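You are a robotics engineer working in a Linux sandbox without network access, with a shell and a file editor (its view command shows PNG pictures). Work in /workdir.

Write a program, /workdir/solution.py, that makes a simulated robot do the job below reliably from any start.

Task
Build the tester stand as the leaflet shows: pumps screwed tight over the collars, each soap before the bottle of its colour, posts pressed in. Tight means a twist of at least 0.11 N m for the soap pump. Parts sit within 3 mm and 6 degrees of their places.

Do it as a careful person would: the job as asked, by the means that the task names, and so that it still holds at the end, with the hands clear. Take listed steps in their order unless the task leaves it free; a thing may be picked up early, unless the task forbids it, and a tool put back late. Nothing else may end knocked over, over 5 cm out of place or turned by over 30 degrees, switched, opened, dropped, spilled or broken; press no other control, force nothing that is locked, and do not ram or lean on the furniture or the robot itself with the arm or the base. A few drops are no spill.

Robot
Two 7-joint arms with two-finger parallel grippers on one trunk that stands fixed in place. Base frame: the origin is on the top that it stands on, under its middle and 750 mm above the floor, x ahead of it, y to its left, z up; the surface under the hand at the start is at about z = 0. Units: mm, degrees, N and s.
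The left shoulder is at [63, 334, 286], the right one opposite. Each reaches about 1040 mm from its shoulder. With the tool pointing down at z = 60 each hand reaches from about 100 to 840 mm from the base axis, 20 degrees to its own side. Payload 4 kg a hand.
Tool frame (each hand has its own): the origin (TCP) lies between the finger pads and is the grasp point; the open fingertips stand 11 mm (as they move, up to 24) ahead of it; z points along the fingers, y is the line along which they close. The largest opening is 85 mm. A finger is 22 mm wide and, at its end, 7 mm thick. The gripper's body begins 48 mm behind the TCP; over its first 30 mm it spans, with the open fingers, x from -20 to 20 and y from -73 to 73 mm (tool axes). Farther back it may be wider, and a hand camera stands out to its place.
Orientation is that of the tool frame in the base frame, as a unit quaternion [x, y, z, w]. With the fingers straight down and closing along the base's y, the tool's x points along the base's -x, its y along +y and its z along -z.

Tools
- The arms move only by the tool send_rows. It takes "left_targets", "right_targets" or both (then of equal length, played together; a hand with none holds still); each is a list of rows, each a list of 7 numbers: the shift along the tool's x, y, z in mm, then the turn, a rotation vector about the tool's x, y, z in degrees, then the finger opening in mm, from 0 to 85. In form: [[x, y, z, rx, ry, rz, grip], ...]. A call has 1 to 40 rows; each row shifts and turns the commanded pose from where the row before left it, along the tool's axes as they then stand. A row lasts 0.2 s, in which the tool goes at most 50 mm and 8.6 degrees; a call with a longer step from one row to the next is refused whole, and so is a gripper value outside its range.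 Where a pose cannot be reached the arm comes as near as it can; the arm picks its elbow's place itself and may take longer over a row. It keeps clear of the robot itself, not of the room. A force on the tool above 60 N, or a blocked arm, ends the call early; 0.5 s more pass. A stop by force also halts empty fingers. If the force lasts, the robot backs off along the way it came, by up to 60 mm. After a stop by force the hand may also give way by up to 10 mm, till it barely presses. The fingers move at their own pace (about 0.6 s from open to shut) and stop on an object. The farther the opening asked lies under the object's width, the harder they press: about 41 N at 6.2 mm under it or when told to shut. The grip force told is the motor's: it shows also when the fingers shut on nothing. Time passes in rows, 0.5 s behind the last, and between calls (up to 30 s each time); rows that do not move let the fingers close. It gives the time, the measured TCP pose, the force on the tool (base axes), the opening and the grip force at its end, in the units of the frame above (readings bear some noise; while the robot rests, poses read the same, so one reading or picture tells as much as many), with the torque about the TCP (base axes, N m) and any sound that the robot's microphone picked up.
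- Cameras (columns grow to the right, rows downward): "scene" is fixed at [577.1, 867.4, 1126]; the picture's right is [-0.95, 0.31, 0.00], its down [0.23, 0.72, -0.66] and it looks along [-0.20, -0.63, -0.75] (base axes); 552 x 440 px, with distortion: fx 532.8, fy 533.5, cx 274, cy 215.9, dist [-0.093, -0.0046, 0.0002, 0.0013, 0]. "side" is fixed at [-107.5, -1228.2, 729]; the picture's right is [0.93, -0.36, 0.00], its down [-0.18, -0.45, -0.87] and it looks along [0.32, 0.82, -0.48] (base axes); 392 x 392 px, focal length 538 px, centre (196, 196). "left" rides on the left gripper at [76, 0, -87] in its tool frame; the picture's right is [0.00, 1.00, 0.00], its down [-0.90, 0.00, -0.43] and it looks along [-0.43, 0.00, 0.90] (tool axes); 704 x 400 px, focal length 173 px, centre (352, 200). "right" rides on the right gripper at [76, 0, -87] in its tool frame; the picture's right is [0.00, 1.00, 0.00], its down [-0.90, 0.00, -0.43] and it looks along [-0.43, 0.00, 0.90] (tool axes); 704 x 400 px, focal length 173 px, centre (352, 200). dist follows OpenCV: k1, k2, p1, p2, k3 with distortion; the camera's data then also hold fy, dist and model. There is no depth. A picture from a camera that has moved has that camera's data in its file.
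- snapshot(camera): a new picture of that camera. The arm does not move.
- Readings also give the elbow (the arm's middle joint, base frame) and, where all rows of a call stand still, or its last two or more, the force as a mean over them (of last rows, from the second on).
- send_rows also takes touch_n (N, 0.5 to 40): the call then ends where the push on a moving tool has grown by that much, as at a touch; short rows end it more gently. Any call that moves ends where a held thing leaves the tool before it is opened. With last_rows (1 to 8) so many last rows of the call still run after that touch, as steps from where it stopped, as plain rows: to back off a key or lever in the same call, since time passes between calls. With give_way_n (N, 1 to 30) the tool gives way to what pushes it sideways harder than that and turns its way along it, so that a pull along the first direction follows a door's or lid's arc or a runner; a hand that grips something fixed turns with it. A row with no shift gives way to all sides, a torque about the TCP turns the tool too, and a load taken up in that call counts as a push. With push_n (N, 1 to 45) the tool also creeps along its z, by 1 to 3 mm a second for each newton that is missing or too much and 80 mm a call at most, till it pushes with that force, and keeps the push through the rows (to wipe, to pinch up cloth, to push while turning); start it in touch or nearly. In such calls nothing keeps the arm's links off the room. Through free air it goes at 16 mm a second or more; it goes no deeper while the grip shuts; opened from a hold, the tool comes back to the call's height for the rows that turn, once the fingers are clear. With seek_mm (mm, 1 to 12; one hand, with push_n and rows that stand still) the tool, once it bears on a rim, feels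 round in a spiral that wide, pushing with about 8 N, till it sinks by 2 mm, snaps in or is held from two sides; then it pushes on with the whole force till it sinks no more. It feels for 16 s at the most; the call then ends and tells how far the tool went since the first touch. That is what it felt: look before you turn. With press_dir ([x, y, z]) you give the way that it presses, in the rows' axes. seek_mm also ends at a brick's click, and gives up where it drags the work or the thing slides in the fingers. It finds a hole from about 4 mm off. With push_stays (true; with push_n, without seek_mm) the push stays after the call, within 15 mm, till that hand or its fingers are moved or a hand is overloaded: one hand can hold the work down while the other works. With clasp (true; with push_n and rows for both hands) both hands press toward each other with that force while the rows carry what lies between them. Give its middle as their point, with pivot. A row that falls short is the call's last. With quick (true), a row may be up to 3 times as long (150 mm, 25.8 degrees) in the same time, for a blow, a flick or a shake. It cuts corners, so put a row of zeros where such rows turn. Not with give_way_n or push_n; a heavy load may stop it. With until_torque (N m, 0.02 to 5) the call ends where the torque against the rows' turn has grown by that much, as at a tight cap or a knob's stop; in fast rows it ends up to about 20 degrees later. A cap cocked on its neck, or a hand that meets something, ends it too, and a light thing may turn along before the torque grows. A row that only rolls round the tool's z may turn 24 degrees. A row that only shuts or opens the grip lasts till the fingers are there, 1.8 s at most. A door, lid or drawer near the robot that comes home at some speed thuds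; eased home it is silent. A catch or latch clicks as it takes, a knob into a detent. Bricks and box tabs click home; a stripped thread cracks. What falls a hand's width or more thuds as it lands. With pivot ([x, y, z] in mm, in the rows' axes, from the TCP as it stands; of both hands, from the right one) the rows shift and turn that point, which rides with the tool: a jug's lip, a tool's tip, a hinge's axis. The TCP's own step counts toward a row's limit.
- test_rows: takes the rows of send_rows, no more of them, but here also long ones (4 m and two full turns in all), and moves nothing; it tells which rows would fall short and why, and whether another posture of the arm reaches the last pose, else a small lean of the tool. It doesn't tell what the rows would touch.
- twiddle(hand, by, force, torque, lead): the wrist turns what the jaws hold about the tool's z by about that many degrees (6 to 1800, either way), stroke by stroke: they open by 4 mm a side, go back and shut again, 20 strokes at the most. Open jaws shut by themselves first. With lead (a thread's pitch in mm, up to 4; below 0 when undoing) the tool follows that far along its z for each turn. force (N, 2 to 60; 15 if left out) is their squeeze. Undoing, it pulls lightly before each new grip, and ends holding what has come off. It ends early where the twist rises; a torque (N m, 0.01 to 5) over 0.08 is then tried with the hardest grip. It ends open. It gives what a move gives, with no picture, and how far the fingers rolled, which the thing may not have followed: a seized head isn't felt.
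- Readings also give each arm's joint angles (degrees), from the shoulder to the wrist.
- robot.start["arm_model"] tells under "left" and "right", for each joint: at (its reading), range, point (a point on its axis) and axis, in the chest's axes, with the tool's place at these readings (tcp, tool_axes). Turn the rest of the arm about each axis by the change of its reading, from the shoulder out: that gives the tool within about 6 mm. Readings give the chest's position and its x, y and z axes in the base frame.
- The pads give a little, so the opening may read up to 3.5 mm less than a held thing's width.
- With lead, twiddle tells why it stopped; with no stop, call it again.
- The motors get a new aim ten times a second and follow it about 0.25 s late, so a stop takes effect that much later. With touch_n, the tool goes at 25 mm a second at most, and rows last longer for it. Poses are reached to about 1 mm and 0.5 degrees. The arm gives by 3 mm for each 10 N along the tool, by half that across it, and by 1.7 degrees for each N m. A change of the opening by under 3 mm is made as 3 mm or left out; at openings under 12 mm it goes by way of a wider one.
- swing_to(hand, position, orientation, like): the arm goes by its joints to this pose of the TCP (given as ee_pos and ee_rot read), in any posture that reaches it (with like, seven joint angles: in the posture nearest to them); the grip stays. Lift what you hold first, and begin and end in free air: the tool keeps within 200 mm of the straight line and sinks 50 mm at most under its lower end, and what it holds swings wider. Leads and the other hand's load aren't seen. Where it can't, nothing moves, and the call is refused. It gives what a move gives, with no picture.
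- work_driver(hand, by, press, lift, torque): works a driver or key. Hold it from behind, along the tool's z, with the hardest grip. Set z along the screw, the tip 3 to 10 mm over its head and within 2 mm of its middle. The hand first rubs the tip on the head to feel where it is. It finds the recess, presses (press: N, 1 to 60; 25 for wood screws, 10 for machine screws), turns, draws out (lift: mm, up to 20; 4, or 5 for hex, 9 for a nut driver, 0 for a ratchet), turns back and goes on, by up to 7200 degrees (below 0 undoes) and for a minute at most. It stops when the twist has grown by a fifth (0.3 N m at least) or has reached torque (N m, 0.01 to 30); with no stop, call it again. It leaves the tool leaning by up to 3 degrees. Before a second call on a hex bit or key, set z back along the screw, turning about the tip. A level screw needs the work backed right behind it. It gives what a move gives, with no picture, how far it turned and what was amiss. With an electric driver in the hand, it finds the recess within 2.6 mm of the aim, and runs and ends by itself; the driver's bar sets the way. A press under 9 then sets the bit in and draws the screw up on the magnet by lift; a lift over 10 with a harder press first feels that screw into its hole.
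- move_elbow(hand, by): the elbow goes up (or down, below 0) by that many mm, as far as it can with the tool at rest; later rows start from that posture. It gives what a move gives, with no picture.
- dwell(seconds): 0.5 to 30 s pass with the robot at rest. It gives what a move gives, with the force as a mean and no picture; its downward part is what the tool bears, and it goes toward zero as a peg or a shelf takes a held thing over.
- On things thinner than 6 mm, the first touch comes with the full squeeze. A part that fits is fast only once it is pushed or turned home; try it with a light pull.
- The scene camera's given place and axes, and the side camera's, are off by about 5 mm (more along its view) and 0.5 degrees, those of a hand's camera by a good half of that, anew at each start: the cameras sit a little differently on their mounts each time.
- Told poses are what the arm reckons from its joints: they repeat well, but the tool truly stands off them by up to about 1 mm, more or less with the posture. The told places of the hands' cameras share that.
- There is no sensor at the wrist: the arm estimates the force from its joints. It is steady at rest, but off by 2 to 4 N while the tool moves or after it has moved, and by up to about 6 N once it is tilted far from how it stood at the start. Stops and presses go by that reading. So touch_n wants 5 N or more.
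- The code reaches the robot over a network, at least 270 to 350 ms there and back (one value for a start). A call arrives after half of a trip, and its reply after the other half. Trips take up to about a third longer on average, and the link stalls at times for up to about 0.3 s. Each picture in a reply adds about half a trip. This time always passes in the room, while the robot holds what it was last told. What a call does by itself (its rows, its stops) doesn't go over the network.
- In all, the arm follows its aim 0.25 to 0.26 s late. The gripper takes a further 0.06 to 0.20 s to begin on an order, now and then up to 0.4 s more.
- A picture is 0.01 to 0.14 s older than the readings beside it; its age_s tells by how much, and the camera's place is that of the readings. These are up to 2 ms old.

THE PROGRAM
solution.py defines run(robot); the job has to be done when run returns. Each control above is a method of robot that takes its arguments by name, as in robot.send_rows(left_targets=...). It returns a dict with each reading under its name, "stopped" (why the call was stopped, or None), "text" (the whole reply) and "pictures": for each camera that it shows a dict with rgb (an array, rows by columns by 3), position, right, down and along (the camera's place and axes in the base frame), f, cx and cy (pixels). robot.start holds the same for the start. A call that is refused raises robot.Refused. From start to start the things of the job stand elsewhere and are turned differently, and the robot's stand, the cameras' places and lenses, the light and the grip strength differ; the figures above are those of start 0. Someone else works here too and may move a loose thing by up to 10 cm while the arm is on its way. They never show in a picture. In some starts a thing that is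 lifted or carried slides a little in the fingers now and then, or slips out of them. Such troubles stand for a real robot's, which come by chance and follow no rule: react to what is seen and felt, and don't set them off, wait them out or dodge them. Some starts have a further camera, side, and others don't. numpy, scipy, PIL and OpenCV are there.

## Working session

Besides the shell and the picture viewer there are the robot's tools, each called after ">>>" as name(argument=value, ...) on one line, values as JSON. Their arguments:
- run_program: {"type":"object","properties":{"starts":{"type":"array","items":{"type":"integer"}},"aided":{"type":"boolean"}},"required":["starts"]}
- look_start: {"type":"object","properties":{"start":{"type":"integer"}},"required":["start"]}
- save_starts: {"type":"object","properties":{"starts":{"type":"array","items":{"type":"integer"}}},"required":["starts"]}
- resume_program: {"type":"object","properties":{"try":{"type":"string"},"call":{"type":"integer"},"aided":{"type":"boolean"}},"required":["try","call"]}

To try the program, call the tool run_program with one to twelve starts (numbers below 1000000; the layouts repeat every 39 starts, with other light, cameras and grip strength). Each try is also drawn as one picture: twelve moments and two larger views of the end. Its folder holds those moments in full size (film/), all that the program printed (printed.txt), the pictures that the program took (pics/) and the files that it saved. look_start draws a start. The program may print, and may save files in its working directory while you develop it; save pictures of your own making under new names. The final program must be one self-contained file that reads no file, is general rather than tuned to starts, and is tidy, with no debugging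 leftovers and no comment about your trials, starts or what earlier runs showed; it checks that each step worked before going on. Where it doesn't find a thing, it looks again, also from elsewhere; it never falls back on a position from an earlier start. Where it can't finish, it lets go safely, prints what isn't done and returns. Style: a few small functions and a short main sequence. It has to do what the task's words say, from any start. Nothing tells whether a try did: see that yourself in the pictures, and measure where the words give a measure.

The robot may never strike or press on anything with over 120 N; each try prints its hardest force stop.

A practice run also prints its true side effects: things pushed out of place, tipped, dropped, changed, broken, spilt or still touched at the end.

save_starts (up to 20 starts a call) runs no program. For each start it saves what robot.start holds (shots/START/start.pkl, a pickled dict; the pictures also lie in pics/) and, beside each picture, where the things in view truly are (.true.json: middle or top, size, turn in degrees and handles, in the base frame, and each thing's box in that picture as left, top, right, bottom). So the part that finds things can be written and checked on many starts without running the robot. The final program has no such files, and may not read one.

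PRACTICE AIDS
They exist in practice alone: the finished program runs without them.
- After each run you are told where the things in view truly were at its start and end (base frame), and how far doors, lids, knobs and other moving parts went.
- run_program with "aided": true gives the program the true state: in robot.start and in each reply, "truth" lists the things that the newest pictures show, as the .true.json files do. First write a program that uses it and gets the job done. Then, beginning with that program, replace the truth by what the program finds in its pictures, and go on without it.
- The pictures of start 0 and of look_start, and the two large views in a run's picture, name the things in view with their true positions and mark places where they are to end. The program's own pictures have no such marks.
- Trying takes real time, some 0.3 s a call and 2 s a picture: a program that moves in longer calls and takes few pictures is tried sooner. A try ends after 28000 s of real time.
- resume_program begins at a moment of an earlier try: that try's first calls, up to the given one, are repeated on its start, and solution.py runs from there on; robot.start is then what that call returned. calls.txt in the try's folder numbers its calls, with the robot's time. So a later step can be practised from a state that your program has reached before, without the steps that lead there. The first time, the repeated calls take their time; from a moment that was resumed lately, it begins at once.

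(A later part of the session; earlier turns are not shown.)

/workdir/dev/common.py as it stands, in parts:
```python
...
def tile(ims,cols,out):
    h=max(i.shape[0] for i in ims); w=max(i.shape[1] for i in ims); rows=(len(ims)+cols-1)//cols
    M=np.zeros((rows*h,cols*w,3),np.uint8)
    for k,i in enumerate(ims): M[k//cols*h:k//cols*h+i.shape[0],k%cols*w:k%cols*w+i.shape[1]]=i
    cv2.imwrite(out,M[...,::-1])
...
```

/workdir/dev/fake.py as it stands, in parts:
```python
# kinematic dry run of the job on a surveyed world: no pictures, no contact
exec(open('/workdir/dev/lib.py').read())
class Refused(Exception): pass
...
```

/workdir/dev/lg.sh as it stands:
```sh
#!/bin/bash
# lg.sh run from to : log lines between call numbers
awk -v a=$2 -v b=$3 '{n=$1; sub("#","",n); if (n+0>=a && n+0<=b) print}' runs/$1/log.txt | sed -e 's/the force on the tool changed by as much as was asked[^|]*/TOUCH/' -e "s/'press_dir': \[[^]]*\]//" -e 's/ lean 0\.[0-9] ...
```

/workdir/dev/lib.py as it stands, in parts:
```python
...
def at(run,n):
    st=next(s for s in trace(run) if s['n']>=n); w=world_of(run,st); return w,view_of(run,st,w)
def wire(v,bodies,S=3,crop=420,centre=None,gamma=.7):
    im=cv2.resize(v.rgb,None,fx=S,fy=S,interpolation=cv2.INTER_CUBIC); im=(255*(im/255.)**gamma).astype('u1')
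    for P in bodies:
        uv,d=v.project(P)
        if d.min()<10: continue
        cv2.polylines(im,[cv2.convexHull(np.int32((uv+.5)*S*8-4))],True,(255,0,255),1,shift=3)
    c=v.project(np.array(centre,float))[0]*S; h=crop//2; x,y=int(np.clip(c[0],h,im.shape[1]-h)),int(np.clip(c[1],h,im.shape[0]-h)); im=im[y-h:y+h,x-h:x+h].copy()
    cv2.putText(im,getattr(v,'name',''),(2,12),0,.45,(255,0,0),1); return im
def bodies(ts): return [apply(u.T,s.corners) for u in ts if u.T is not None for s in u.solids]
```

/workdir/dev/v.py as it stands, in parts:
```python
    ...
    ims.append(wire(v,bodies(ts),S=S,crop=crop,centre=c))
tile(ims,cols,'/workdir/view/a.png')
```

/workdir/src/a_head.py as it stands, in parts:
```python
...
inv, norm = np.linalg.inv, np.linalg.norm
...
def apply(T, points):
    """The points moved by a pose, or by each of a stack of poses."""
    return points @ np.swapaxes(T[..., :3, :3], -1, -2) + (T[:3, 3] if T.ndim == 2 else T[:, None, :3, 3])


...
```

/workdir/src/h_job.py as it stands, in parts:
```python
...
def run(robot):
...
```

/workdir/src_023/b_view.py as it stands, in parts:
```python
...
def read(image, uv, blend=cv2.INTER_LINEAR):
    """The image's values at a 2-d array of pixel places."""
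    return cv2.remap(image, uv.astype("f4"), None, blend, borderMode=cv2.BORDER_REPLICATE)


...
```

```bash
cd /workdir && for s in 0 10; do echo "== $s"; awk '/STEP post at .100/{p=1} /STEP sign/{p=0} p' runs/024_start$s/log.txt | sed -e 's/the force on the tool changed by as much as was asked[^|]*/TOUCH/' -e "s/{'touch_n': \([0-9]*\)}/T\1/" -e 's/send_ *//' -e 's/ c[0-9]* / /' | grep -v "look$" | cut -c1-190 | head -42; done
```

```text
== 0
#187 t580 STEP post at [100, 79] [403.7 115.2 4.0 yaw -94.3 lean 0.0]  [0.1] inf None
  188 t584 l [403.9 115.3 274.2 yaw -94.4 lean 0.2] w84.8 F[-1.9  2.6  0.1] q3 -39 q7 50 
#189 t584 find post 0.25  [404.4 116.0 4.0 yaw -92.2 lean 0.0] moved 1.02 1
#189 t584 plan post [404.4 116.0 4.0 yaw -91.7 lean 0.0]  0.06 left [404.4 116.0 143.2 yaw -91.7 lean 0.0] [260.3 -9.5 149.2 yaw -96.1 lean 0.0] 16
  190 t588 l [404.6 115.5 228.6 yaw -91.6 lean 0.4] w84.8 F[-1.5  0.5 -0.2] q3 -37 q7 45 
#191 t588 find post 0.28  [404.2 116.2 4.0 yaw -91.1 lean 0.0] moved 0.20 1
#191 t588 plan post [404.3 116.1 4.0 yaw -91.2 lean 0.0]  0.06 left [404.3 116.1 143.2 yaw -91.2 lean 0.0] [260.3 -9.5 149.2 yaw -96.1 lean 0.0] 16
  192 t590 l [404.6 115.6 228.8 yaw -91.6 lean 0.2] w26.4 F[-1.7  0.6 -0.1] q3 -37 q7 45 
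  193 t595 l T8 [404.4 116.4 141.9 yaw -91.3 lean 0.3] w26.4 F[-0.4  1.7  0.1] q3 -33 q7 39 
  194 t596 l [404.7 116.4 142.3 yaw -91.3 lean 0.3] w16.0 F[-0.3  2.1  0.6] q3 -33 q7 39 
  195 t602 l T9 [403.9 115.8 242.1 yaw -91.3 lean 0.3] w16.0 F[-0.4  0.8 -1.3] q3 -37 q7 46 
  196 t605 l [260.2 -8.6 248.4 yaw -96.2 lean 0.2] w16.0 F[-1.4  1.3  1.1] q3 -42 q7 22 
#197 t605 hold post 0.44  [ 0.  -0.2  0.8] -0.01
#197 t605 track 0.95 [-0.3  0.3] ERR [-0.1 -1.6 -0. ] tilt 0 -0.04
  198 t610 l T8 [260.2 -9.4 182.9 yaw -96.1 lean 0.4] w16.0 F[ 0.1 -1.  -0.8] q3 -39 q7 18 
#199 t610 hold post 0.17  [ 0.  -0.1  0.4] -0.01
#199 t610 track 0.89 [-0.4  0.1] ERR [-0.2 -2.  -0. ] tilt 0 0.02
  200 t613 l T6 [259.8 -9.2 164.9 yaw -96.0 lean 0.1] w16.0 F[-0.1 -0.2  2.3] q3 -38 q7 17 stopped in row 9 (left hand): TOUCH
  201 t615 l {'push_n': 10} [259.9 -9.6 164.6 yaw -96.0 lean 0.1] w16.0 F[0.1 1.  8.9] q3 -38 q7 16 
#201 t615 short 16.60 16.30  [-0.   0.3]
  202 t617 l T9 [259.9 -9.6 185.7 yaw -96.1 lean 0.2] w16.0 F[-0.2  0.7 -0.6] q3 -39 q7 18 
  203 t619 l [260.4 -9.7 204.2 yaw -96.0 lean 0.4] w16.0 F[-1.3  1.4 -1.2] q3 -40 q7 20 
#204 t619 hold post 0.24  [ 0.  -0.1  0. ] -0.01
#204 t619 track 0.91 [0.7 0.1] ERR [-0.2 -1.3 -0. ] tilt 0 -0.03
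  205 t622 l T8 [259.7 -9.7 181.5 yaw -96.5 lean 0.3] w16.0 F[-0.6  0.3  0.5] q3 -39 q7 18 
#206 t622 hold post 0.21  [ 0.  -0.1  1.3] -0.02
#206 t622 track 0.89 [-0.3  0.1] ERR [-0.3 -1.6 -0. ] tilt 0 0.01
  207 t626 l T6 [259.9 -9.7 164.8 yaw -96.0 lean 0.3] w16.0 F[-1.9  0.9  0.2] q3 -38 q7 16 stopped in row 10 (left hand): TOUCH
  208 t643 l {'push_n': 8, 'seek_mm': 4} [259.3 -9.4 164.2 yaw -96.8 lean 0.5] w16.0 F[-0.5  5.   8.3] q3 -37 q7 17 the left tool went since the first touch: [-0.7, 0.1, -0.5]
  209 t645 l {'push_n': 10} [259.2 -9.7 164.1 yaw -95.8 lean 0.6] w16.0 F[-1.7  5.2  9.1] q3 -37 q7 16 
#209 t645 short 16.50 15.80  [-0.7 -0.2]
  210 t647 l T9 [258.1 -10.7 186.0 yaw -95.8 lean 0.2] w16.0 F[-1.   0.4  0.7] q3 -38 q7 18 
#210 t647 TROUBLE post at [100, 79] the post does not go into its place 
  211 t650 l T9 [258.7 -10.8 231.8 yaw -95.8 lean 0.2] w16.0 F[-0.7  1.1  0.1] q3 -40 q7 21 
  212 t653 l [139.1 -38.5 177.7 yaw -90.0 lean 0.3] w16.0 F[-3.3 -0.8  0. ] q3 -38 q7 -6 
#213 t653 hold post 0.79  [ 0.  -0.1  1.3] -0.05
  214 t656 l T6 [140.3 -40.4 151.1 yaw -90.0 lean 0.2] w16.0 F[-1.8 -0.6  1. ] q3 -36 q7 -8 stopped in row 10 (left hand): TOUCH
  215 t658 l [140.3 -40.4 151.0 yaw -90.0 lean 0.2] w22.8 F[-2.  -0.8  0.2] q3 -37 q7 -8 
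  216 t660 l [140.9 -40.5 211.7 yaw -90.0 lean 0.3] w22.8 F[-2.5  2.2  1.2] q3 -40 q7 -3 
  217 t661 l [140.8 -40.6 211.4 yaw -90.0 lean 0.4] w30.8 F[-2.5  2.4  1. ] q3 -40 q7 -3 
  218 t663 l [140.5 -40.1 260.1 yaw -90.0 lean 0.3] w30.8 F[-0.7  1.1 -0.1] q3 -41 q7 0 
#218 t663 STEP post at [100, 79] [140.0 -40.0 0.0 yaw 90.0 lean 0.0]  [0.2] inf None
== 10
#193 t608 STEP post at [100, 79] [501.9 303.1 4.0 yaw 91.5 lean 0.0]  [0.1] inf None
  194 t611 l [501.5 303.5 272.5 yaw -88.5 lean 0.2] w85.1 F[-0.5 -1.  -0.1] q3 -21 q7 78 
#195 t611 find post 0.19  [502.2 298.8 4.0 yaw 92.4 lean 0.0] moved 4.39 1
#195 t611 plan post [502.4 295.9 4.0 yaw 92.4 lean 0.0]  0.11 left [502.4 295.9 143.2 yaw -87.6 lean 0.0] [508.1 -22.0 149.2 yaw -90.0 lean 0.0] 16
  196 t614 l [503.0 295.5 227.8 yaw -87.5 lean 0.3] w85.1 F[-2.3 -1.4 -0.6] q3 -21 q7 74 
#197 t614 find post 0.17  [502.1 294.2 4.0 yaw 93.0 lean 0.0] moved 1.72 1
#197 t614 plan post [502.2 295.4 4.0 yaw 93.5 lean 0.0]  0.11 left [502.2 295.4 143.2 yaw -86.5 lean 0.0] [508.1 -22.0 149.2 yaw -90.0 lean 0.0] 16
  198 t617 l [502.9 295.7 227.9 yaw -87.5 lean 0.3] w26.0 F[-2.4 -1.4 -0.6] q3 -21 q7 74 
  199 t621 l T8 [501.6 295.0 142.1 yaw -86.5 lean 0.5] w26.0 F[-1.4 -0.6  0.6] q3 -19 q7 71 
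  200 t622 l [501.8 295.1 142.5 yaw -86.5 lean 0.4] w16.1 F[-1.1 -0.6  0.8] q3 -19 q7 71 
  201 t628 l T9 [501.7 295.8 241.3 yaw -86.5 lean 0.4] w16.1 F[-0.9 -0.3 -1.1] q3 -21 q7 74 
  202 t632 l [508.2 -22.5 242.9 yaw -89.8 lean 0.1] w16.1 F[-1.3 -0.3 -0.9] q3 -22 q7 42 
#203 t632 hold post 0.31  [ 0.  -0.1 -0.7] -0.02
#203 t632 track 0.85 [-1.  -0.5] ERR [-0.4 -0.   0. ] tilt 0 0.30
  204 t636 l T8 [508.1 -21.5 183.7 yaw -89.9 lean 0.6] w16.1 F[ 0.3 -1.6  0.4] q3 -22 q7 42 
#205 t636 hold post 0.22  [0.  0.  0.2] -0.01
#205 t636 track 0.70 [0.  0.3] ERR [-0.2 -0.   0. ] tilt 0 0.09
  206 t639 l T6 [509.1 -21.1 172.6 yaw -89.4 lean 0.3] w16.1 F[-2.2 -0.8  1. ] q3 -21 q7 41 stopped in row 8 (left hand): TOUCH
  207 t641 l {'push_n': 10} [508.8 -21.8 172.7 yaw -89.5 lean 0.3] w16.1 F[-2.1 -0.2  9.1] q3 -21 q7 41 
#207 t641 short 24.10 24.20  [ 0.2 -1. ]
  208 t643 l T9 [508.4 -21.1 183.1 yaw -89.5 lean 0.3] w16.1 F[-0.7 -0.8 -0.8] q3 -21 q7 41 
  209 t645 l [509.2 -20.3 204.7 yaw -89.5 lean 0.7] w16.1 F[-0.4 -0.6 -0.9] q3 -22 q7 42 
#210 t645 hold post 0.10  [ 0. -0. -2.] -0.01
#210 t645 track 0.80 [ 0.2 -0.3] ERR [-0.5 -0.2  0. ] tilt 0 0.00
  211 t648 l T8 [508.0 -21.3 182.3 yaw -89.5 lean 0.3] w16.1 F[-0.8 -0.9 -0.7] q3 -21 q7 41 
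#212 t648 hold post 0.14  [ 0.  0. -1.] -0.01
#212 t648 track 0.69 [-0.1 -0. ] ERR [-0.5 -0.2  0. ] tilt 0 0.15
  213 t650 l T6 [508.2 -20.7 172.7 yaw -89.5 lean 0.6] w16.1 F[-1.   0.   0.4] q3 -21 q7 41 stopped in row 7 (left hand): TOUCH
  214 t668 l {'push_n': 8, 'seek_mm': 4} [508.4 -21.3 171.9 yaw -89.1 lean 0.9] w16.1 F[-1.4 -1.9  6. ] q3 -21 q7 41 the left tool went since the first touch: [0.2, 0.0, -0.7]
  215 t670 l {'push_n': 10} [508.6 -21.3 171.9 yaw -89.6 lean 0.8] w16.1 F[-1.4 -0.9  9.5] q3 -21 q7 41 
#215 t670 short 24.20 23.40  [ 0.1 -0.6]
  216 t672 l T9 [507.5 -19.5 181.3 yaw -90.0 lean 0.6] w16.1 F[-2.3  0.  -0.5] q3 -22 q7 42 
#216 t672 TROUBLE post at [100, 79] the post does not go into its place 
  217 t675 l T9 [508.0 -19.1 228.2 yaw -90.0 lean 0.7] w16.1 F[-2.2 -0.7 -0.6] q3 -22 q7 43 
  218 t679 l [224.7 3.8 178.1 yaw -59.7 lean 0.1] w16.1 F[-1.1 -1.3 -0.3] q3 -20 q7 -12 
#219 t679 hold post 0.16  [-0. -0. -7.] -0.01
  220 t683 l T6 [225.3 4.3 136.2 yaw -59.7 lean 0.4] w16.1 F[-1.9  0.   0. ] q3 -19 q7 -14 stopped in row 13 (left hand): TOUCH
  221 t684 l [225.4 4.2 136.1 yaw -60.3 lean 0.4] w23.1 F[-1.8 -0.2 -0.8] q3 -19 q7 -13 
  222 t687 l [224.9 4.5 196.6 yaw -60.3 lean 0.4] w23.1 F[-1.  -1.5 -1.2] q3 -21 q7 -10 
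  223 t688 l [224.8 4.6 196.3 yaw -60.3 lean 0.4] w31.2 F[-1.  -1.4 -1.1] q3 -21 q7 -10 
  224 t690 l [225.2 5.8 256.6 yaw -60.3 lean 0.4] w31.2 F[-1.4 -0.6  0.2] q3 -22 q7 -8 
#224 t690 STEP post at [100, 79] [225.0 5.0 0.0 yaw 120.0 lean 0.0]  [0.2] inf None
```

```bash
cd /workdir && cat > dev/w.py <<'E'
# w.py "run:n,run:n,..." kinds S crop cols [centre kind]
exec(open('/workdir/dev/lib.py').read())
a=sys.argv; kinds=a[2].split(','); S=float(a[3]); crop=int(a[4]); cols=int(a[5]); ims=[]
for item in a[1].split(','):
    if ':' in item: run,n=item.split(':'); run=run.replace('s','_start')
    else: n=item
    w,v=at(run,int(n)); arm=v.arm
    ts=[t for t in w.things if t.T is not None and (t.kind in kinds or 'held' in kinds and t is arm.held)]
    c=apply(v.tool,np.array([0,0,float(a[6]) if len(a)>6 else 60.]))
    v.name=f"{run.split('start')[1]}:{v.name}"
    ims.append(wire(v,bodies(ts),S=S,crop=crop,centre=c))
tile(ims,cols,'/workdir/view/a.png')
E
python3 dev/w.py 024s0:197,199,213,024s10:195,197,203,205,219 post 2 380 4 40
```

```text
(no output)
```

View /workdir/view/a.png

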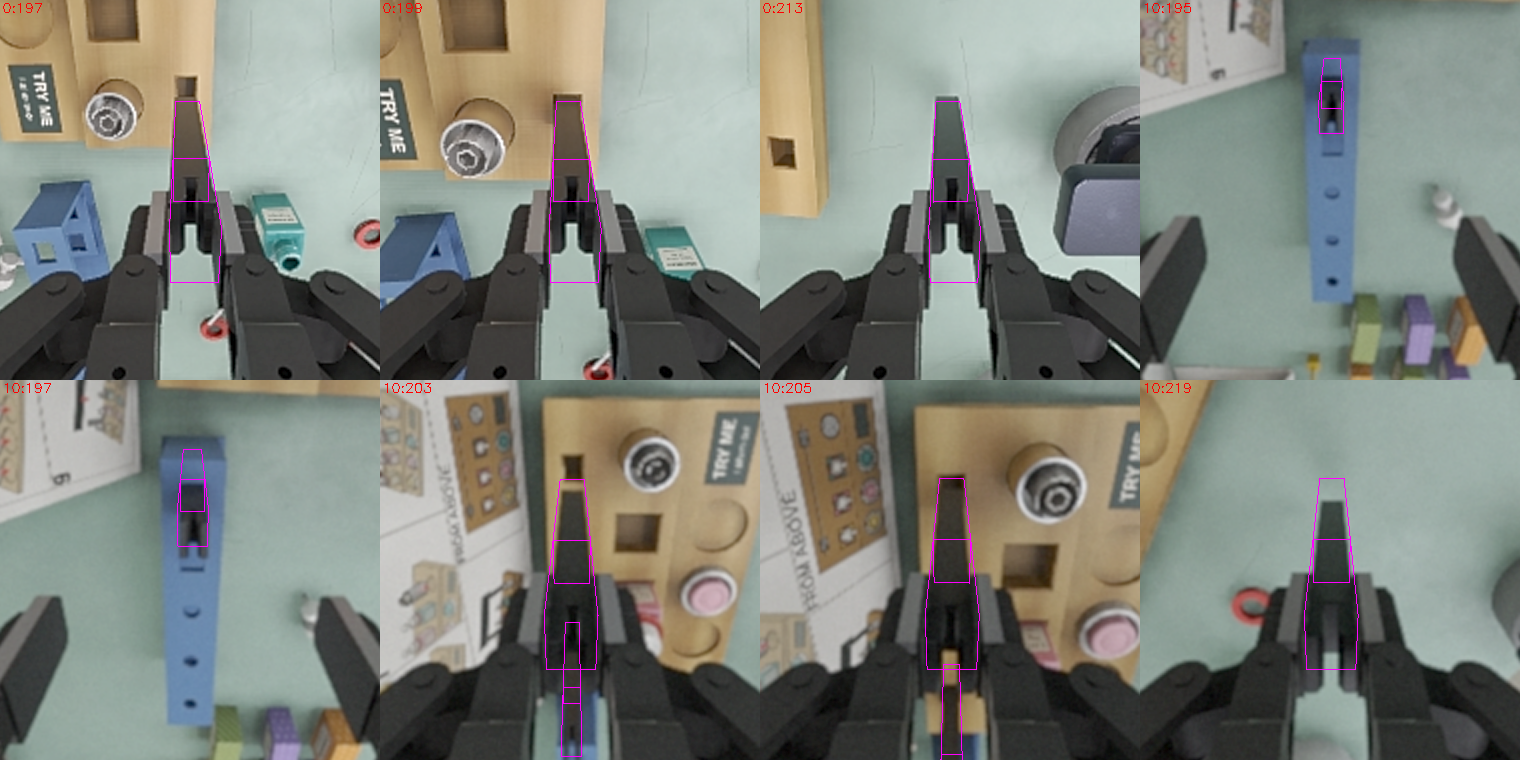

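```bash
cd /workdir && cat > dev/errs.py <<'E'
import sys,re,glob,numpy as np,collections
np.set_printoptions(precision=1,suppress=True)
D=collections.defaultdict(list)
for f in sorted(glob.glob(f'/workdir/runs/{sys.argv[1]}_*/log.txt')):
    s=f.split('start')[1].split('/')[0]; last=None
    for l in open(f):
        m=re.match(r'#(\d+) t\d+ c\d+ (plan|hold|sits|track) (?:(?:yellow|pink|teal) )?(\S+) .*ERR \[([^\]]*)\]',l)
        if m:
            e=np.array(m[4].split(),float); k=(m[2],m[3] if m[2]!='track' else 'base')
            if m[2]=='plan':
                last=(k,s,m[1],e); continue
            D[k].append((s,m[1],e))
        elif last and "'touch_n': 8" in l:
            D[last[0]].append(last[1:]); last=None
for k in sorted(D):
    E=np.array([e for _,_,e in D[k]]); n=np.linalg.norm(E,axis=1)
    print(k,len(E),'med',np.median(np.abs(E),0),'p90',np.percentile(np.abs(E),90,axis=0),' '.join(f"{s}:{i}{e}" for (s,i,e) in D[k] if np.linalg.norm(e)>float(sys.argv[2]))[:420])
E
python3 dev/errs.py 024 2.8; grep -h " short " runs/024_*/log.txt | awk '{print $5}' | sort -n | tr '\n' ' '; echo; grep -h " sits " runs/024_*/log.txt | sed -e 's/yellow \|pink \|teal //' -e 's/ERR \[[^]]*\] tilt [-0-9.]*//' | awk '{k=$5; n[k]++; if(!(k in m)||$6<m[k])m[k]=$6; if(!(k in r)||$7<r[k])r[k]=$7; if($8>s[k])s[k]=$8; if($9>t[k])t[k]=$9} END{for(k in n) print k,n[k],"min match",m[k],"min merit",r[k],"max shift",s[k],"max turn",t[k]}'; grep -h " track " runs/024_*/log.txt | awk '{print $5}' | sort -n | head -20 | tr '\n' ' '
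```

```text
('hold', 'bottle') 22 med [0.5 0.6 0.4] p90 [0.9 0.9 1. ] 
('hold', 'collar') 22 med [0.3 0.5 0.6] p90 [1.3 1.  1.1] 
('hold', 'dish') 24 med [0.3 0.4 0.4] p90 [0.8 0.7 1.1] 
('hold', 'holder') 26 med [ 0.5  0.3 27.1] p90 [ 1.1  0.7 28.5] 0:159[-0.7 -0.7 26.7] 0:161[ 0.  0. 27.] 1:161[ 0.7 -0.4 26.5] 1:163[-0.  -1.  26.9] 10:160[ 0.5  0.1 26.6] 10:162[ 0.7 -1.2 26.8] 11:162[-1.2 -0.1 26. ] 11:164[-1.6 -0.  26.5] 12:178[ 0.2  0.5 26.3] 12:180[ 0.3  0.3 26. ] 2:158[ 0.3  0.7 27.8] 2:160[-0.4 -0.  27.2] 3:160[-1.1  0.4 28.6] 3:162[-0.4  0.5 28.8] 5:167[-0.3 -0.7 28.3] 5:169[-0.7  0.3 26. ] 6:178[ 0.2  0.1 27.4] 6:180[ 0.4  0.3 27.5] 7:177[-1.4 -0.2 27.6]
('hold', 'sign') 22 med [0.3 0.8 1.6] p90 [0.7 1.2 5.8] 0:254[ 0.2  1.1 -4.8] 0:256[-0.2  1.1 -4.8] 1:218[ 0.6 -0.6 -4.3] 12:246[-0.7 -0.8 -6.3] 12:248[-0.1 -0.7 -8.4] 2:224[ 0.1  0.9 -3.1] 3:222[-0.6  1.2 -2.6] 3:224[-0.7  1.4 -5.9]
('hold', 'soap') 24 med [0.6 0.3 0.6] p90 [0.9 1.2 1.4] 
('plan', 'bottle') 14 med [0.6 0.9 0. ] p90 [ 1.6 11.2 18.2] 8:57[  0.2 -15.4  26. ] 8:101[ -5.6 -19.3  26. ]
('plan', 'collar') 12 med [0.6 0.6 0. ] p90 [1.2 1.2 0. ] 
('plan', 'dish') 12 med [0.4 0.3 0. ] p90 [0.6 0.9 0. ] 
('plan', 'holder') 12 med [ 0.5  0.5 28.5] p90 [ 0.9  0.9 28.5] 0:153[-0.6 -0.5 28.5] 1:155[ 0.2 -0.6 28.5] 10:154[-0.8 -1.  28.5] 11:156[-1.4  0.2 28.5] 12:172[ 0.1  0.2 28.5] 2:152[-0.5  0.7 28.5] 3:154[-0.5  0.4 28.5] 5:161[-0.6 -0.2 28.5] 6:172[ 0.4  0.7 28.5] 7:171[ 0.1  0.9 28.5] 8:182[-0.9  0.5 28.5] 9:177[-0.5  0.5 28.5]
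('plan', 'sign') 11 med [0.3 0.6 0. ] p90 [0.4 1.4 0. ] 
('plan', 'soap') 12 med [0.6 0.5 0. ] p90 [0.8 1.2 0. ] 
('sits', 'bottle') 11 med [0.6 0.2 0.9] p90 [1.3 0.7 1.4] 
('sits', 'collar') 11 med [0.6 0.5 0.4] p90 [1.  1.1 0.7] 
('sits', 'dish') 12 med [0.2 0.3 1. ] p90 [0.8 1.  1.4] 
('sits', 'holder') 12 med [ 0.4  0.7 27.6] p90 [ 1.4  1.1 28.8] 0:168[-0.1 -0.7 27.4] 1:168[-0.2  0.2 28.3] 10:167[-0.3 -0.7 27.9] 11:169[-1.2 -0.2 27.9] 12:185[-0.3 -0.4 27.3] 2:165[-1.7  1.4 27.3] 3:167[-0.1  0.9 28.8] 5:174[-0.8  1.  26.5] 6:185[-0.8 -0.3 27.8] 7:192[-1.4 -0.9 27.5] 8:195[ 0.   0.7 30.4] 9:190[-0.5 -1.1 27.5]
('sits', 'sign') 11 med [0.2 0.5 0.2] p90 [1.  0.7 0.7] 12:258[ 0.2  0.2 -2.9]
('sits', 'soap') 12 med [1.2 0.6 0.6] p90 [1.6 1.  0.9] 9:173[-1.6 -2.7  1.5]
('track', 'base') 317 med [0.4 0.5 0. ] p90 [1.  1.2 0. ] 6:95[-2.1  2.8  0. ] 6:97[-2.2  1.9  0. ]
-4.00 -3.58 -3.49 -2.57 -2.46 -2.14 -2.11 -2.03 -2.02 -1.98 -1.97 -1.88 -1.30 -1.25 -1.12 -1.08 -0.98 -0.95 -0.50 -0.30 -0.30 -0.30 -0.30 -0.30 -0.20 -0.20 -0.10 -0.10 -0.10 -0.10 -0.10 -0.00 -0.00 -0.00 -0.00 0.00 0.00 0.00 0.00 0.00 0.00 0.00 0.00 0.00 [548.2 [549.3 [550.9 0.10 0.10 0.10 0.10 0.10 0.10 0.10 0.10 0.10 0.10 0.10 0.20 0.20 0.20 0.20 0.20 0.20 0.20 0.20 0.20 0.30 0.30 0.30 0.40 0.40 0.50 0.50 0.66 0.93 1.30 1.40 1.40 1.40 2.10 2.32 3.10 3.41 3.42 3.47 3.50 3.54 3.55 3.58 3.74 3.90 3.96 4.07 4.18 4.21 5.45 16.50 16.60 19.52 21.30 21.70 21.80 21.80 21.80 21.90 21.90 23.10 23.80 23.80 24.00 24.00 24.10 24.20 25.94 26.37 
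dish 12 min match 0.92 min merit 0.45 max shift 2.39 max turn 0.62
holder 12 min match 0.73 min merit 0.48 max shift 2.42 max turn 4.67
bottle 11 min match 0.55 min merit 0.22 max shift 1.78 max turn 1.58
sign 11 min match 0.60 min merit 0.25 max shift 3.13 max turn 2.49
soap 12 min match 0.61 min merit 0.14 max shift 2.85 max turn 0.68
collar 11 min match 0.58 min merit 0.25 max shift 1.65 max turn 0.71
0.60 0.61 0.64 0.65 0.65 0.65 0.67 0.67 0.68 0.69 0.69 0.70 0.70 0.70 0.70 0.71 0.71 0.71 0.71 0.72 
```

```bash
cd /workdir && sed -i "s/-e 's\/ c\[0-9\]\* \/ \/'/-e 's\/ c[0-9]* \/ \/' -e 's\/  *\/ \/g'/" dev/lg.sh && grep -n "TROUBLE" runs/024_start{5,8,9,10}/log.txt | cut -c1-150 | head -14; dev/lg.sh 024_start8 28 62 170 | grep -v "look$"
```

```text
runs/024_start5/log.txt:100:#52 t161 c31 TROUBLE collar at [-34, 19] the fingers did not get hold of the collar 
runs/024_start8/log.txt:73:#37 t125 c27 TROUBLE pink bottle at [-34, 19] the pink bottle slipped out of the fingers 
runs/024_start8/log.txt:110:#60 t168 c33 TROUBLE pink bottle at [-34, 19] the fingers did not get hold of the pink bottle 
runs/024_start8/log.txt:125:#68 t185 c35 TROUBLE pink bottle at [-34, 19] the pink bottle is not where it was 
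runs/024_start8/log.txt:150:#84 t212 c40 TROUBLE pink bottle at [-34, 19] the pink bottle is not where it was 
runs/024_start8/log.txt:180:#104 t249 c45 TROUBLE pink bottle at [-34, 19] the fingers did not get hold of the pink bottle 
runs/024_start8/log.txt:191:#110 t262 c46 TROUBLE pink bottle at [-34, 19] the pink bottle is not where it was 
runs/024_start8/log.txt:221:#129 t305 c51 TROUBLE pink bottle at [-34, 19] the pink bottle is not where it was 
runs/024_start8/log.txt:397:#239 t557 c73 TROUBLE sign at [0, 79] the sign is not where it was 
runs/024_start9/log.txt:135:#72 t218 c36 TROUBLE pump at [-34, 19] the fingers met something on their way to the pump 
runs/024_start9/log.txt:154:#85 t244 c40 TROUBLE pump at [-34, 19] the fingers met something on their way to the pump 
runs/024_start10/log.txt:368:#216 t672 c59 TROUBLE post at [100, 79] the post does not go into its place 
runs/024_start10/log.txt:408:#243 t736 c63 TROUBLE sign at [0, 79] there is no way for the left arm 
runs/024_start10/log.txt:412:#245 t739 c65 TROUBLE sign at [0, 79] there is no way for the left arm 
#28 t82 find base 0.53 [410.4 -63.5 0.0 yaw -89.6] moved None 2
#28 t82 find leaflet 0.48 [652.7 -26.0 -0.0 yaw 1.2] moved None 7
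#28 t82 find leaflet 0.36 [645.4 851.3 0.0 yaw 0.2] moved None 7
#28 t82 find rack 0.47 [491.4 281.7 0.0 yaw -94.0] moved None 1
#28 t82 find post 0.24 [487.3 223.8 4.0 yaw -90.8] moved None 4
#28 t82 find post 0.24 [483.9 178.4 4.0 yaw -91.4] moved None 4
#28 t82 find foot 0.30 [569.8 -382.8 0.0 yaw -97.7] moved None 1
#28 t82 find sign 0.16 [520.2 -52.5 5.0 yaw -89.7] moved None 6
#28 t82 find purple carton 0.35 [299.5 615.4 0.0 yaw 93.5] moved None 2
#28 t82 find green carton 0.44 [442.7 505.7 -0.0 yaw -92.2] moved None 2
#28 t82 find orange carton 0.45 [442.4 615.8 0.0 yaw 91.6] moved None 3
#28 t82 find purple carton 0.31 [371.2 506.0 0.0 yaw 92.3] moved None 1
#28 t82 find green carton 0.35 [370.7 615.6 0.0 yaw -93.8] moved None 1
#28 t82 find orange carton 0.33 [299.9 506.0 0.0 yaw -91.8] moved None 1
#28 t82 find yellow bottle 0.42 [381.7 375.8 0.0 yaw -116.9] moved None 2
#28 t82 find pink bottle 0.34 [652.5 261.6 0.0 yaw 168.4] moved None 1
#28 t82 find teal bottle 0.28 [315.1 426.3 0.0 yaw 173.4] moved None 2
#28 t82 find dish 0.58 [472.9 -524.4 -0.0 yaw 21.8] moved None 3
#28 t82 find dish 0.51 [171.2 -275.7 0.0 yaw -68.4] moved None 3
#28 t82 find dish 0.48 [412.3 -408.8 0.0 yaw 105.6] moved None 2
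#28 t82 find holder 0.57 [217.6 -431.3 -0.0 yaw -140.2] moved None 4
#28 t82 find yellow soap 0.72 [361.3 -573.2 0.0 yaw 102.2] moved None 1
#28 t82 find pink soap 0.61 [211.8 -66.6 0.0 yaw 61.2] moved None 1
#28 t82 find teal soap 0.68 [391.9 -274.4 0.0 yaw 119.0] moved None 1
#28 t82 find collar 0.78 [241.8 328.0 0.0 yaw 97.5] moved None 3
#28 t82 find collar 0.76 [120.6 132.2 0.0 yaw 97.2] moved None 2
#28 t82 find collar 0.75 [377.5 150.7 0.0 yaw 128.6] moved None 1
#28 t82 find pump 0.52 [605.6 367.9 17.4 yaw -50.5 lean 78.4] moved None 8
#28 t82 find pump 0.50 [414.9 313.6 15.8 yaw 49.9 lean 90.2] moved None 8
#28 t82 find pump 0.50 [278.7 186.4 15.6 yaw -127.1 lean 89.7] moved None 8
#28 t82 STEP pink bottle at [-34, 19] [652.5 261.6 0.0 yaw 168.4] [0.9] inf None
 29 t108 l [648.5 261.9 199.7 yaw -11.7 lean 20.3] w85.2 F[-1.3 0. 0.4] q3 11 q7 16 
#30 t108 find pink bottle 0.53 [651.7 261.5 0.0 yaw 167.6] moved 0.80 1
#30 t108 plan pink bottle [651.7 261.6 0.0 yaw 167.5] ERR [-0.3 0.6 0. ] tilt 0 0.47 left [651.7 261.6 70.3 yaw 77.5] [430.0 -27.6 82.3 yaw 0.4] 40
 31 t113 l [651.3 261.3 120.6 yaw 77.6] w85.2 F[-0.5 -0.1 -0.6] q3 34 q7 -66 
#32 t113 find pink bottle 0.32 [652.8 262.4 0.0 yaw 168.1] moved 1.40 1
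#32 t113 plan pink bottle [652.5 262.2 0.0 yaw 167.6] ERR [0.5 1.2 0. ] tilt 0 0.79 left [652.5 262.2 70.3 yaw 77.6] [430.0 -27.6 82.3 yaw 0.4] 40
 33 t115 l [651.4 261.4 120.5 yaw 77.5] w50.5 F[-0.6 -0.2 -0.4] q3 34 q7 -66 
 34 t118 l T8 [652.2 262.7 69.3 yaw 77.5] w50.5 F[-0.2 0.2 2.2] q3 32 q7 -65 
 35 t120 l [652.3 262.5 69.7 yaw 77.5] w40.0 F[-0.2 0.2 2.1] q3 32 q7 -65 
 36 t123 l T9 [652.5 262.0 114.6 yaw 77.5] w40.0 F[-0.5 0.4 -1.3] q3 33 q7 -66 
 37 t125 l [651.6 261.8 192.3 yaw 77.5] w0.0 F[ 0.1 -0.1 0.7] q3 34 q7 -69 stopped in row 5 (left hand): the held thing left the tool; the commanded pose is now the measu
#37 t125 TROUBLE pink bottle at [-34, 19] the pink bottle slipped out of the fingers 
 38 t126 l [651.7 261.9 192.3 yaw 77.5] w8.0 F[0.1 0. 0.6] q3 34 q7 -69 
 39 t128 l [651.1 262.4 252.1 yaw 77.5] w8.0 F[-0.6 1. 1.1] q3 35 q7 -70 
 40 t133 l [576.2 373.7 235.2 yaw 5.0] w85.2 F[-0.2 -1. -0.6] q3 18 q7 8 
 42 t136 l [575.9 270.9 233.9 yaw -6.5] w85.2 F[-0.1 1.6 -0.7] q3 16 q7 7 
 44 t138 l [546.1 270.5 233.2 yaw -7.0] w85.2 F[-0.3 0.6 -0.1] q3 16 q7 7 
 46 t141 l [456.5 272.5 234.2 yaw -8.4] w85.2 F[ 1. 1.6 -0.2] q3 15 q7 6 
 48 t144 l [579.8 164.5 232.9 yaw -17.6] w85.2 F[-0.9 1.5 0. ] q3 11 q7 5 
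#49 t144 find pump 0.47 [545.6 340.9 15.0 yaw -71.7 lean 88.9] moved 65.78 6
#49 t144 find pink bottle 0.15 [641.8 337.4 0.0 yaw -11.6] moved None 2
#49 t144 find pink bottle 0.15 [641.6 337.7 0.0 yaw -12.1] moved 0.26 3
#49 t144 find pump 0.48 [545.6 340.9 15.1 yaw -71.9 lean 89.4] moved 0.15 1
#49 t144 STEP pink bottle at [-34, 19] [641.6 337.7 0.0 yaw -12.1] [0.2] inf None
 50 t150 l [638.9 338.7 200.1 yaw -12.0 lean 10.0] w85.2 F[-1.5 -0.1 -0.3] q3 12 q7 22 
#51 t150 find pink bottle 0.16 [650.0 331.4 -0.0 yaw 170.1] moved 10.48 3
#51 t150 plan pink bottle [650.2 331.4 0.0 yaw 169.9] ERR [ 5.2 -24.6 26. ] tilt 90 0.40 left [649.7 329.0 70.1 yaw -100.1 lean 10.0] [432.4 -27.6 82.1 yaw 0.4 lean 10.0]
 52 t155 l [650.3 328.7 119.4 yaw -100.3 lean 10.1] w85.2 F[-0.7 0.8 0.7] q3 -3 q7 88 
#53 t155 find pink bottle 0.23 [638.7 331.7 0.0 yaw 174.7] moved 11.51 3
#53 t155 plan pink bottle [638.6 331.7 0.0 yaw 175.2] ERR [ -6.4 -24.3 26. ] tilt 90 0.15 left [638.6 331.7 70.3 yaw -94.8] [430.0 -27.6 82.3 yaw 0.4] 40
 54 t158 l [638.4 331.9 121.4 yaw -94.8] w85.2 F[-0.8 0.9 0.5] q3 -7 q7 91 
#55 t158 find pink bottle 0.18 [639.1 341.7 0.0 yaw 172.4] moved 10.04 3
#55 t158 plan pink bottle [639.0 342.0 0.0 yaw 172.9] ERR [ -6. -14. 26.] tilt 90 0.14 left [639.0 342.0 70.3 yaw -97.1] [430.0 -27.6 82.3 yaw 0.4] 40
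 56 t161 l [639.0 341.9 119.7 yaw -97.1] w85.2 F[-1. -0.9 -0.1] q3 -8 q7 94 
#57 t161 find pink bottle 0.15 [644.9 340.4 0.0 yaw -98.6] moved 6.09 3
#57 t161 plan pink bottle [645.2 340.6 0.0 yaw -99.4] ERR [ 0.2 -15.4 26. ] tilt 90 0.14 left [645.2 340.6 70.3 yaw -99.4] [430.0 -27.6 82.3 yaw 0.4] 40
 58 t163 l [639.0 341.8 120.1 yaw -97.1] w50.5 F[-0.8 -0.7 0.1] q3 -8 q7 94 
 59 t166 l T8 [645.2 341.0 69.6 yaw -99.2] w50.5 F[-0.5 1.1 1.1] q3 -8 q7 95 
 60 t168 l [645.1 340.9 69.4 yaw -99.2] w0.0 F[-0.5 1.2 1.2] q3 -8 q7 95 
#60 t168 TROUBLE pink bottle at [-34, 19] the fingers did not get hold of the pink bottle 
 61 t170 l [645.1 340.9 69.3 yaw -99.2] w8.0 F[-0.5 1.1 1.2] q3 -8 q7 95 
 62 t172 l [645.2 340.3 130.6 yaw -99.2] w8.0 F[-0.2 1.3 -1.1] q3 -9 q7 96 
#62 t172 STEP pink bottle at [-34, 19] [645.2 340.6 0.0 yaw -99.4] [0.3] inf None
```

```bash
cd /workdir && dev/lg.sh 024_start9 62 86 190 | grep -v "look$"; dev/lg.sh 024_start10 238 246 190 | grep -v "look$"; python3 dev/w.py 024s9:69,024s10:242 pump,sign,leaflet,rack 1.6 640 2 100
```

```text
#62 t189 track 0.89 [-0.1 0.1] ERR [ 0.2 -1.2 -0. ] tilt 0 -0.05
#62 t189 host 0.80 [-0.1 -0. ] 
#62 t189 sits collar 0.69 ERR [ 0.6 -1.8 0. ] tilt 0 0.35 1.65 0.71 [-0.7 1.4 0. ]
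#62 t189 STEP pump at [-34, 19] [557.3 617.1 13.8 yaw 118.4 lean 92.4] [3. 6.3 5.4] inf None
 63 t201 l [545.9 637.8 155.1 yaw -61.6 lean 47.4] w85.0 F[ 0.7 -3.3 1.8] q3 -36 q7 111 
#64 t201 find pump 0.59 [557.5 615.4 13.4 yaw 118.9 lean 90.4] moved 1.75 1
#64 t201 plan pump [557.5 615.4 13.1 yaw 118.9 lean 90.1] 2.72 left [546.3 635.6 25.1 yaw -61.1 lean 45.1] [257.0 8.2 121.5 yaw 11.5 lean 45.0] 28.70
 65 t204 l [485.7 601.4 95.1 yaw -61.4 lean 45.4] w85.0 F[ 2.4 -2.4 -0.3] q3 -36 q7 118 
 67 t207 l [608.6 668.0 233.3 yaw -60.6 lean 44.7] w85.0 F[-0.5 -3.1 1.7] q3 -34 q7 99 
 69 t211 l [546.0 636.5 147.1 yaw -61.6 lean 45.3] w85.0 F[ 1.2 -2.5 0.1] q3 -35 q7 111 
#70 t211 find pump 0.63 [557.4 615.4 15.2 yaw 118.8 lean 90.8] moved 2.05 1
#70 t211 plan pump [557.4 615.4 15.2 yaw 118.8 lean 90.7] 2.74 left [546.2 635.7 27.0 yaw -61.2 lean 45.7] [257.0 8.2 121.5 yaw 11.5 lean 45.0] 28.70
 71 t213 l [546.2 636.4 147.0 yaw -61.6 lean 45.3] w38.2 F[ 1.2 -2.4 -0.2] q3 -35 q7 111 
 72 t218 l T8 [547.2 636.3 72.9 yaw -61.0 lean 45.2] w38.2 F[-0.1 -3.3 1.1] q3 -34 q7 114 stopped in row 19 (left hand): TOUCH
#72 t218 TROUBLE pump at [-34, 19] the fingers met something on their way to the pump 
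 73 t219 l [547.3 635.9 73.2 yaw -60.7 lean 45.4] w46.4 F[ 0.3 -3.1 3.4] q3 -34 q7 114 
 74 t221 l [546.6 635.4 133.1 yaw -60.8 lean 45.6] w46.4 F[ 1.8 -2.7 -1.6] q3 -35 q7 111 
#74 t221 STEP pump at [-34, 19] [557.4 615.4 15.2 yaw 118.8 lean 90.7] [4.2 6.3 5.4] inf None
 75 t225 l [546.1 635.2 155.9 yaw -61.5 lean 45.7] w85.0 F[ 2.2 -2.3 0. ] q3 -36 q7 110 
#76 t225 find pump 0.61 [557.3 615.6 14.3 yaw 118.8 lean 90.0] moved 0.93 1
#76 t225 plan pump [557.3 615.6 13.9 yaw 118.8 lean 89.8] 4.20 left [546.2 635.7 26.0 yaw -61.2 lean 44.8] [257.0 8.2 121.5 yaw 11.5 lean 45.0] 28.70
 77 t228 l [483.7 602.0 96.6 yaw -61.1 lean 45.2] w85.0 F[ 1.2 -2.2 0.7] q3 -36 q7 118 
 79 t231 l move_ {'by': 35.36689689232236} [484.1 601.8 96.9 yaw -61.2 lean 45.0] w85.0 F[ 0.3 -2.4 2.7] q3 -9 q7 134 
 80 t234 l [608.5 669.0 232.3 yaw -61.0 lean 44.4] w85.0 F[ 0.2 -3.4 1.4] q3 -9 q7 106 
 82 t237 l [545.9 636.0 147.7 yaw -61.0 lean 44.6] w85.0 F[ 1.8 -0.5 2.3] q3 -10 q7 122 
#83 t237 find pump 0.61 [557.4 615.4 14.6 yaw 118.9 lean 90.2] moved 0.78 1
#83 t237 plan pump [557.4 615.5 14.7 yaw 118.9 lean 90.2] 4.22 left [546.2 635.7 26.6 yaw -61.1 lean 45.2] [257.0 8.2 121.5 yaw 11.5 lean 45.0] 28.70
 84 t240 l [546.1 636.0 147.7 yaw -61.1 lean 44.6] w38.6 F[ 1.9 -0.6 2.3] q3 -10 q7 122 
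 85 t244 l T8 [547.3 636.3 71.6 yaw -61.2 lean 44.6] w38.6 F[ 0.1 -4.5 1.2] q3 -10 q7 128 stopped in row 20 (left hand): TOUCH
#85 t244 TROUBLE pump at [-34, 19] the fingers met something on their way to the pump 
 86 t246 l [547.5 636.3 72.1 yaw -60.9 lean 45.0] w46.8 F[ 0.1 -2. 3. ] q3 -10 q7 128 
 238 t726 l {'push_n': 10} [509.1 -20.5 151.9 yaw 90.2] w16.1 F[-3.2 -0.7 10.3] q3 15 q7 -120 
#238 t726 short 3.50 3.30 [ 0.8 -0. ]
 239 t728 l {'push_n': 28} [509.4 -21.4 150.7 yaw 90.1] w16.1 F[-7.5 2.2 27.6] q3 15 q7 -120 heard: snap
 240 t730 l [508.1 -21.0 150.4 yaw 90.1] w23.1 F[-1. -1.7 -0.3] q3 15 q7 -120 
 241 t732 l [509.2 -19.5 192.6 yaw 90.1] w23.1 F[-1.7 -0.4 0.3] q3 16 q7 -121 
#241 t732 STEP sign at [0, 79] [481.7 -221.0 5.0 yaw 92.3] [0.4] inf None
 242 t736 l [552.0 -216.4 199.9 yaw 92.4 lean 9.9] w84.7 F[-0.7 -0.4 0.6] q3 13 q7 -136 
#243 t736 TROUBLE sign at [0, 79] there is no way for the left arm 
 244 t738 l [552.1 -216.4 200.0 yaw 92.4 lean 9.9] w84.7 F[-0.8 -0.2 0.3] q3 13 q7 -136 
 245 t739 l [550.9 -215.4 230.8 yaw 92.4 lean 10.3] w84.7 F[-1.2 -1.8 -1.1] q3 14 q7 -139 left hand out of reach, approached as far as the arm can: row 4 (row 4: joint 4 at its end (1 is at 
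#245 t739 STEP sign at [0, 79] [481.7 -221.0 5.0 yaw 92.3] [0.6] inf None
#245 t739 TROUBLE sign at [0, 79] there is no way for the left arm 
 246 t742 l [550.8 -215.2 230.4 yaw 92.4 lean 10.2] w84.7 F[-1.1 -1.6 -1.2] q3 14 q7 -139 
```

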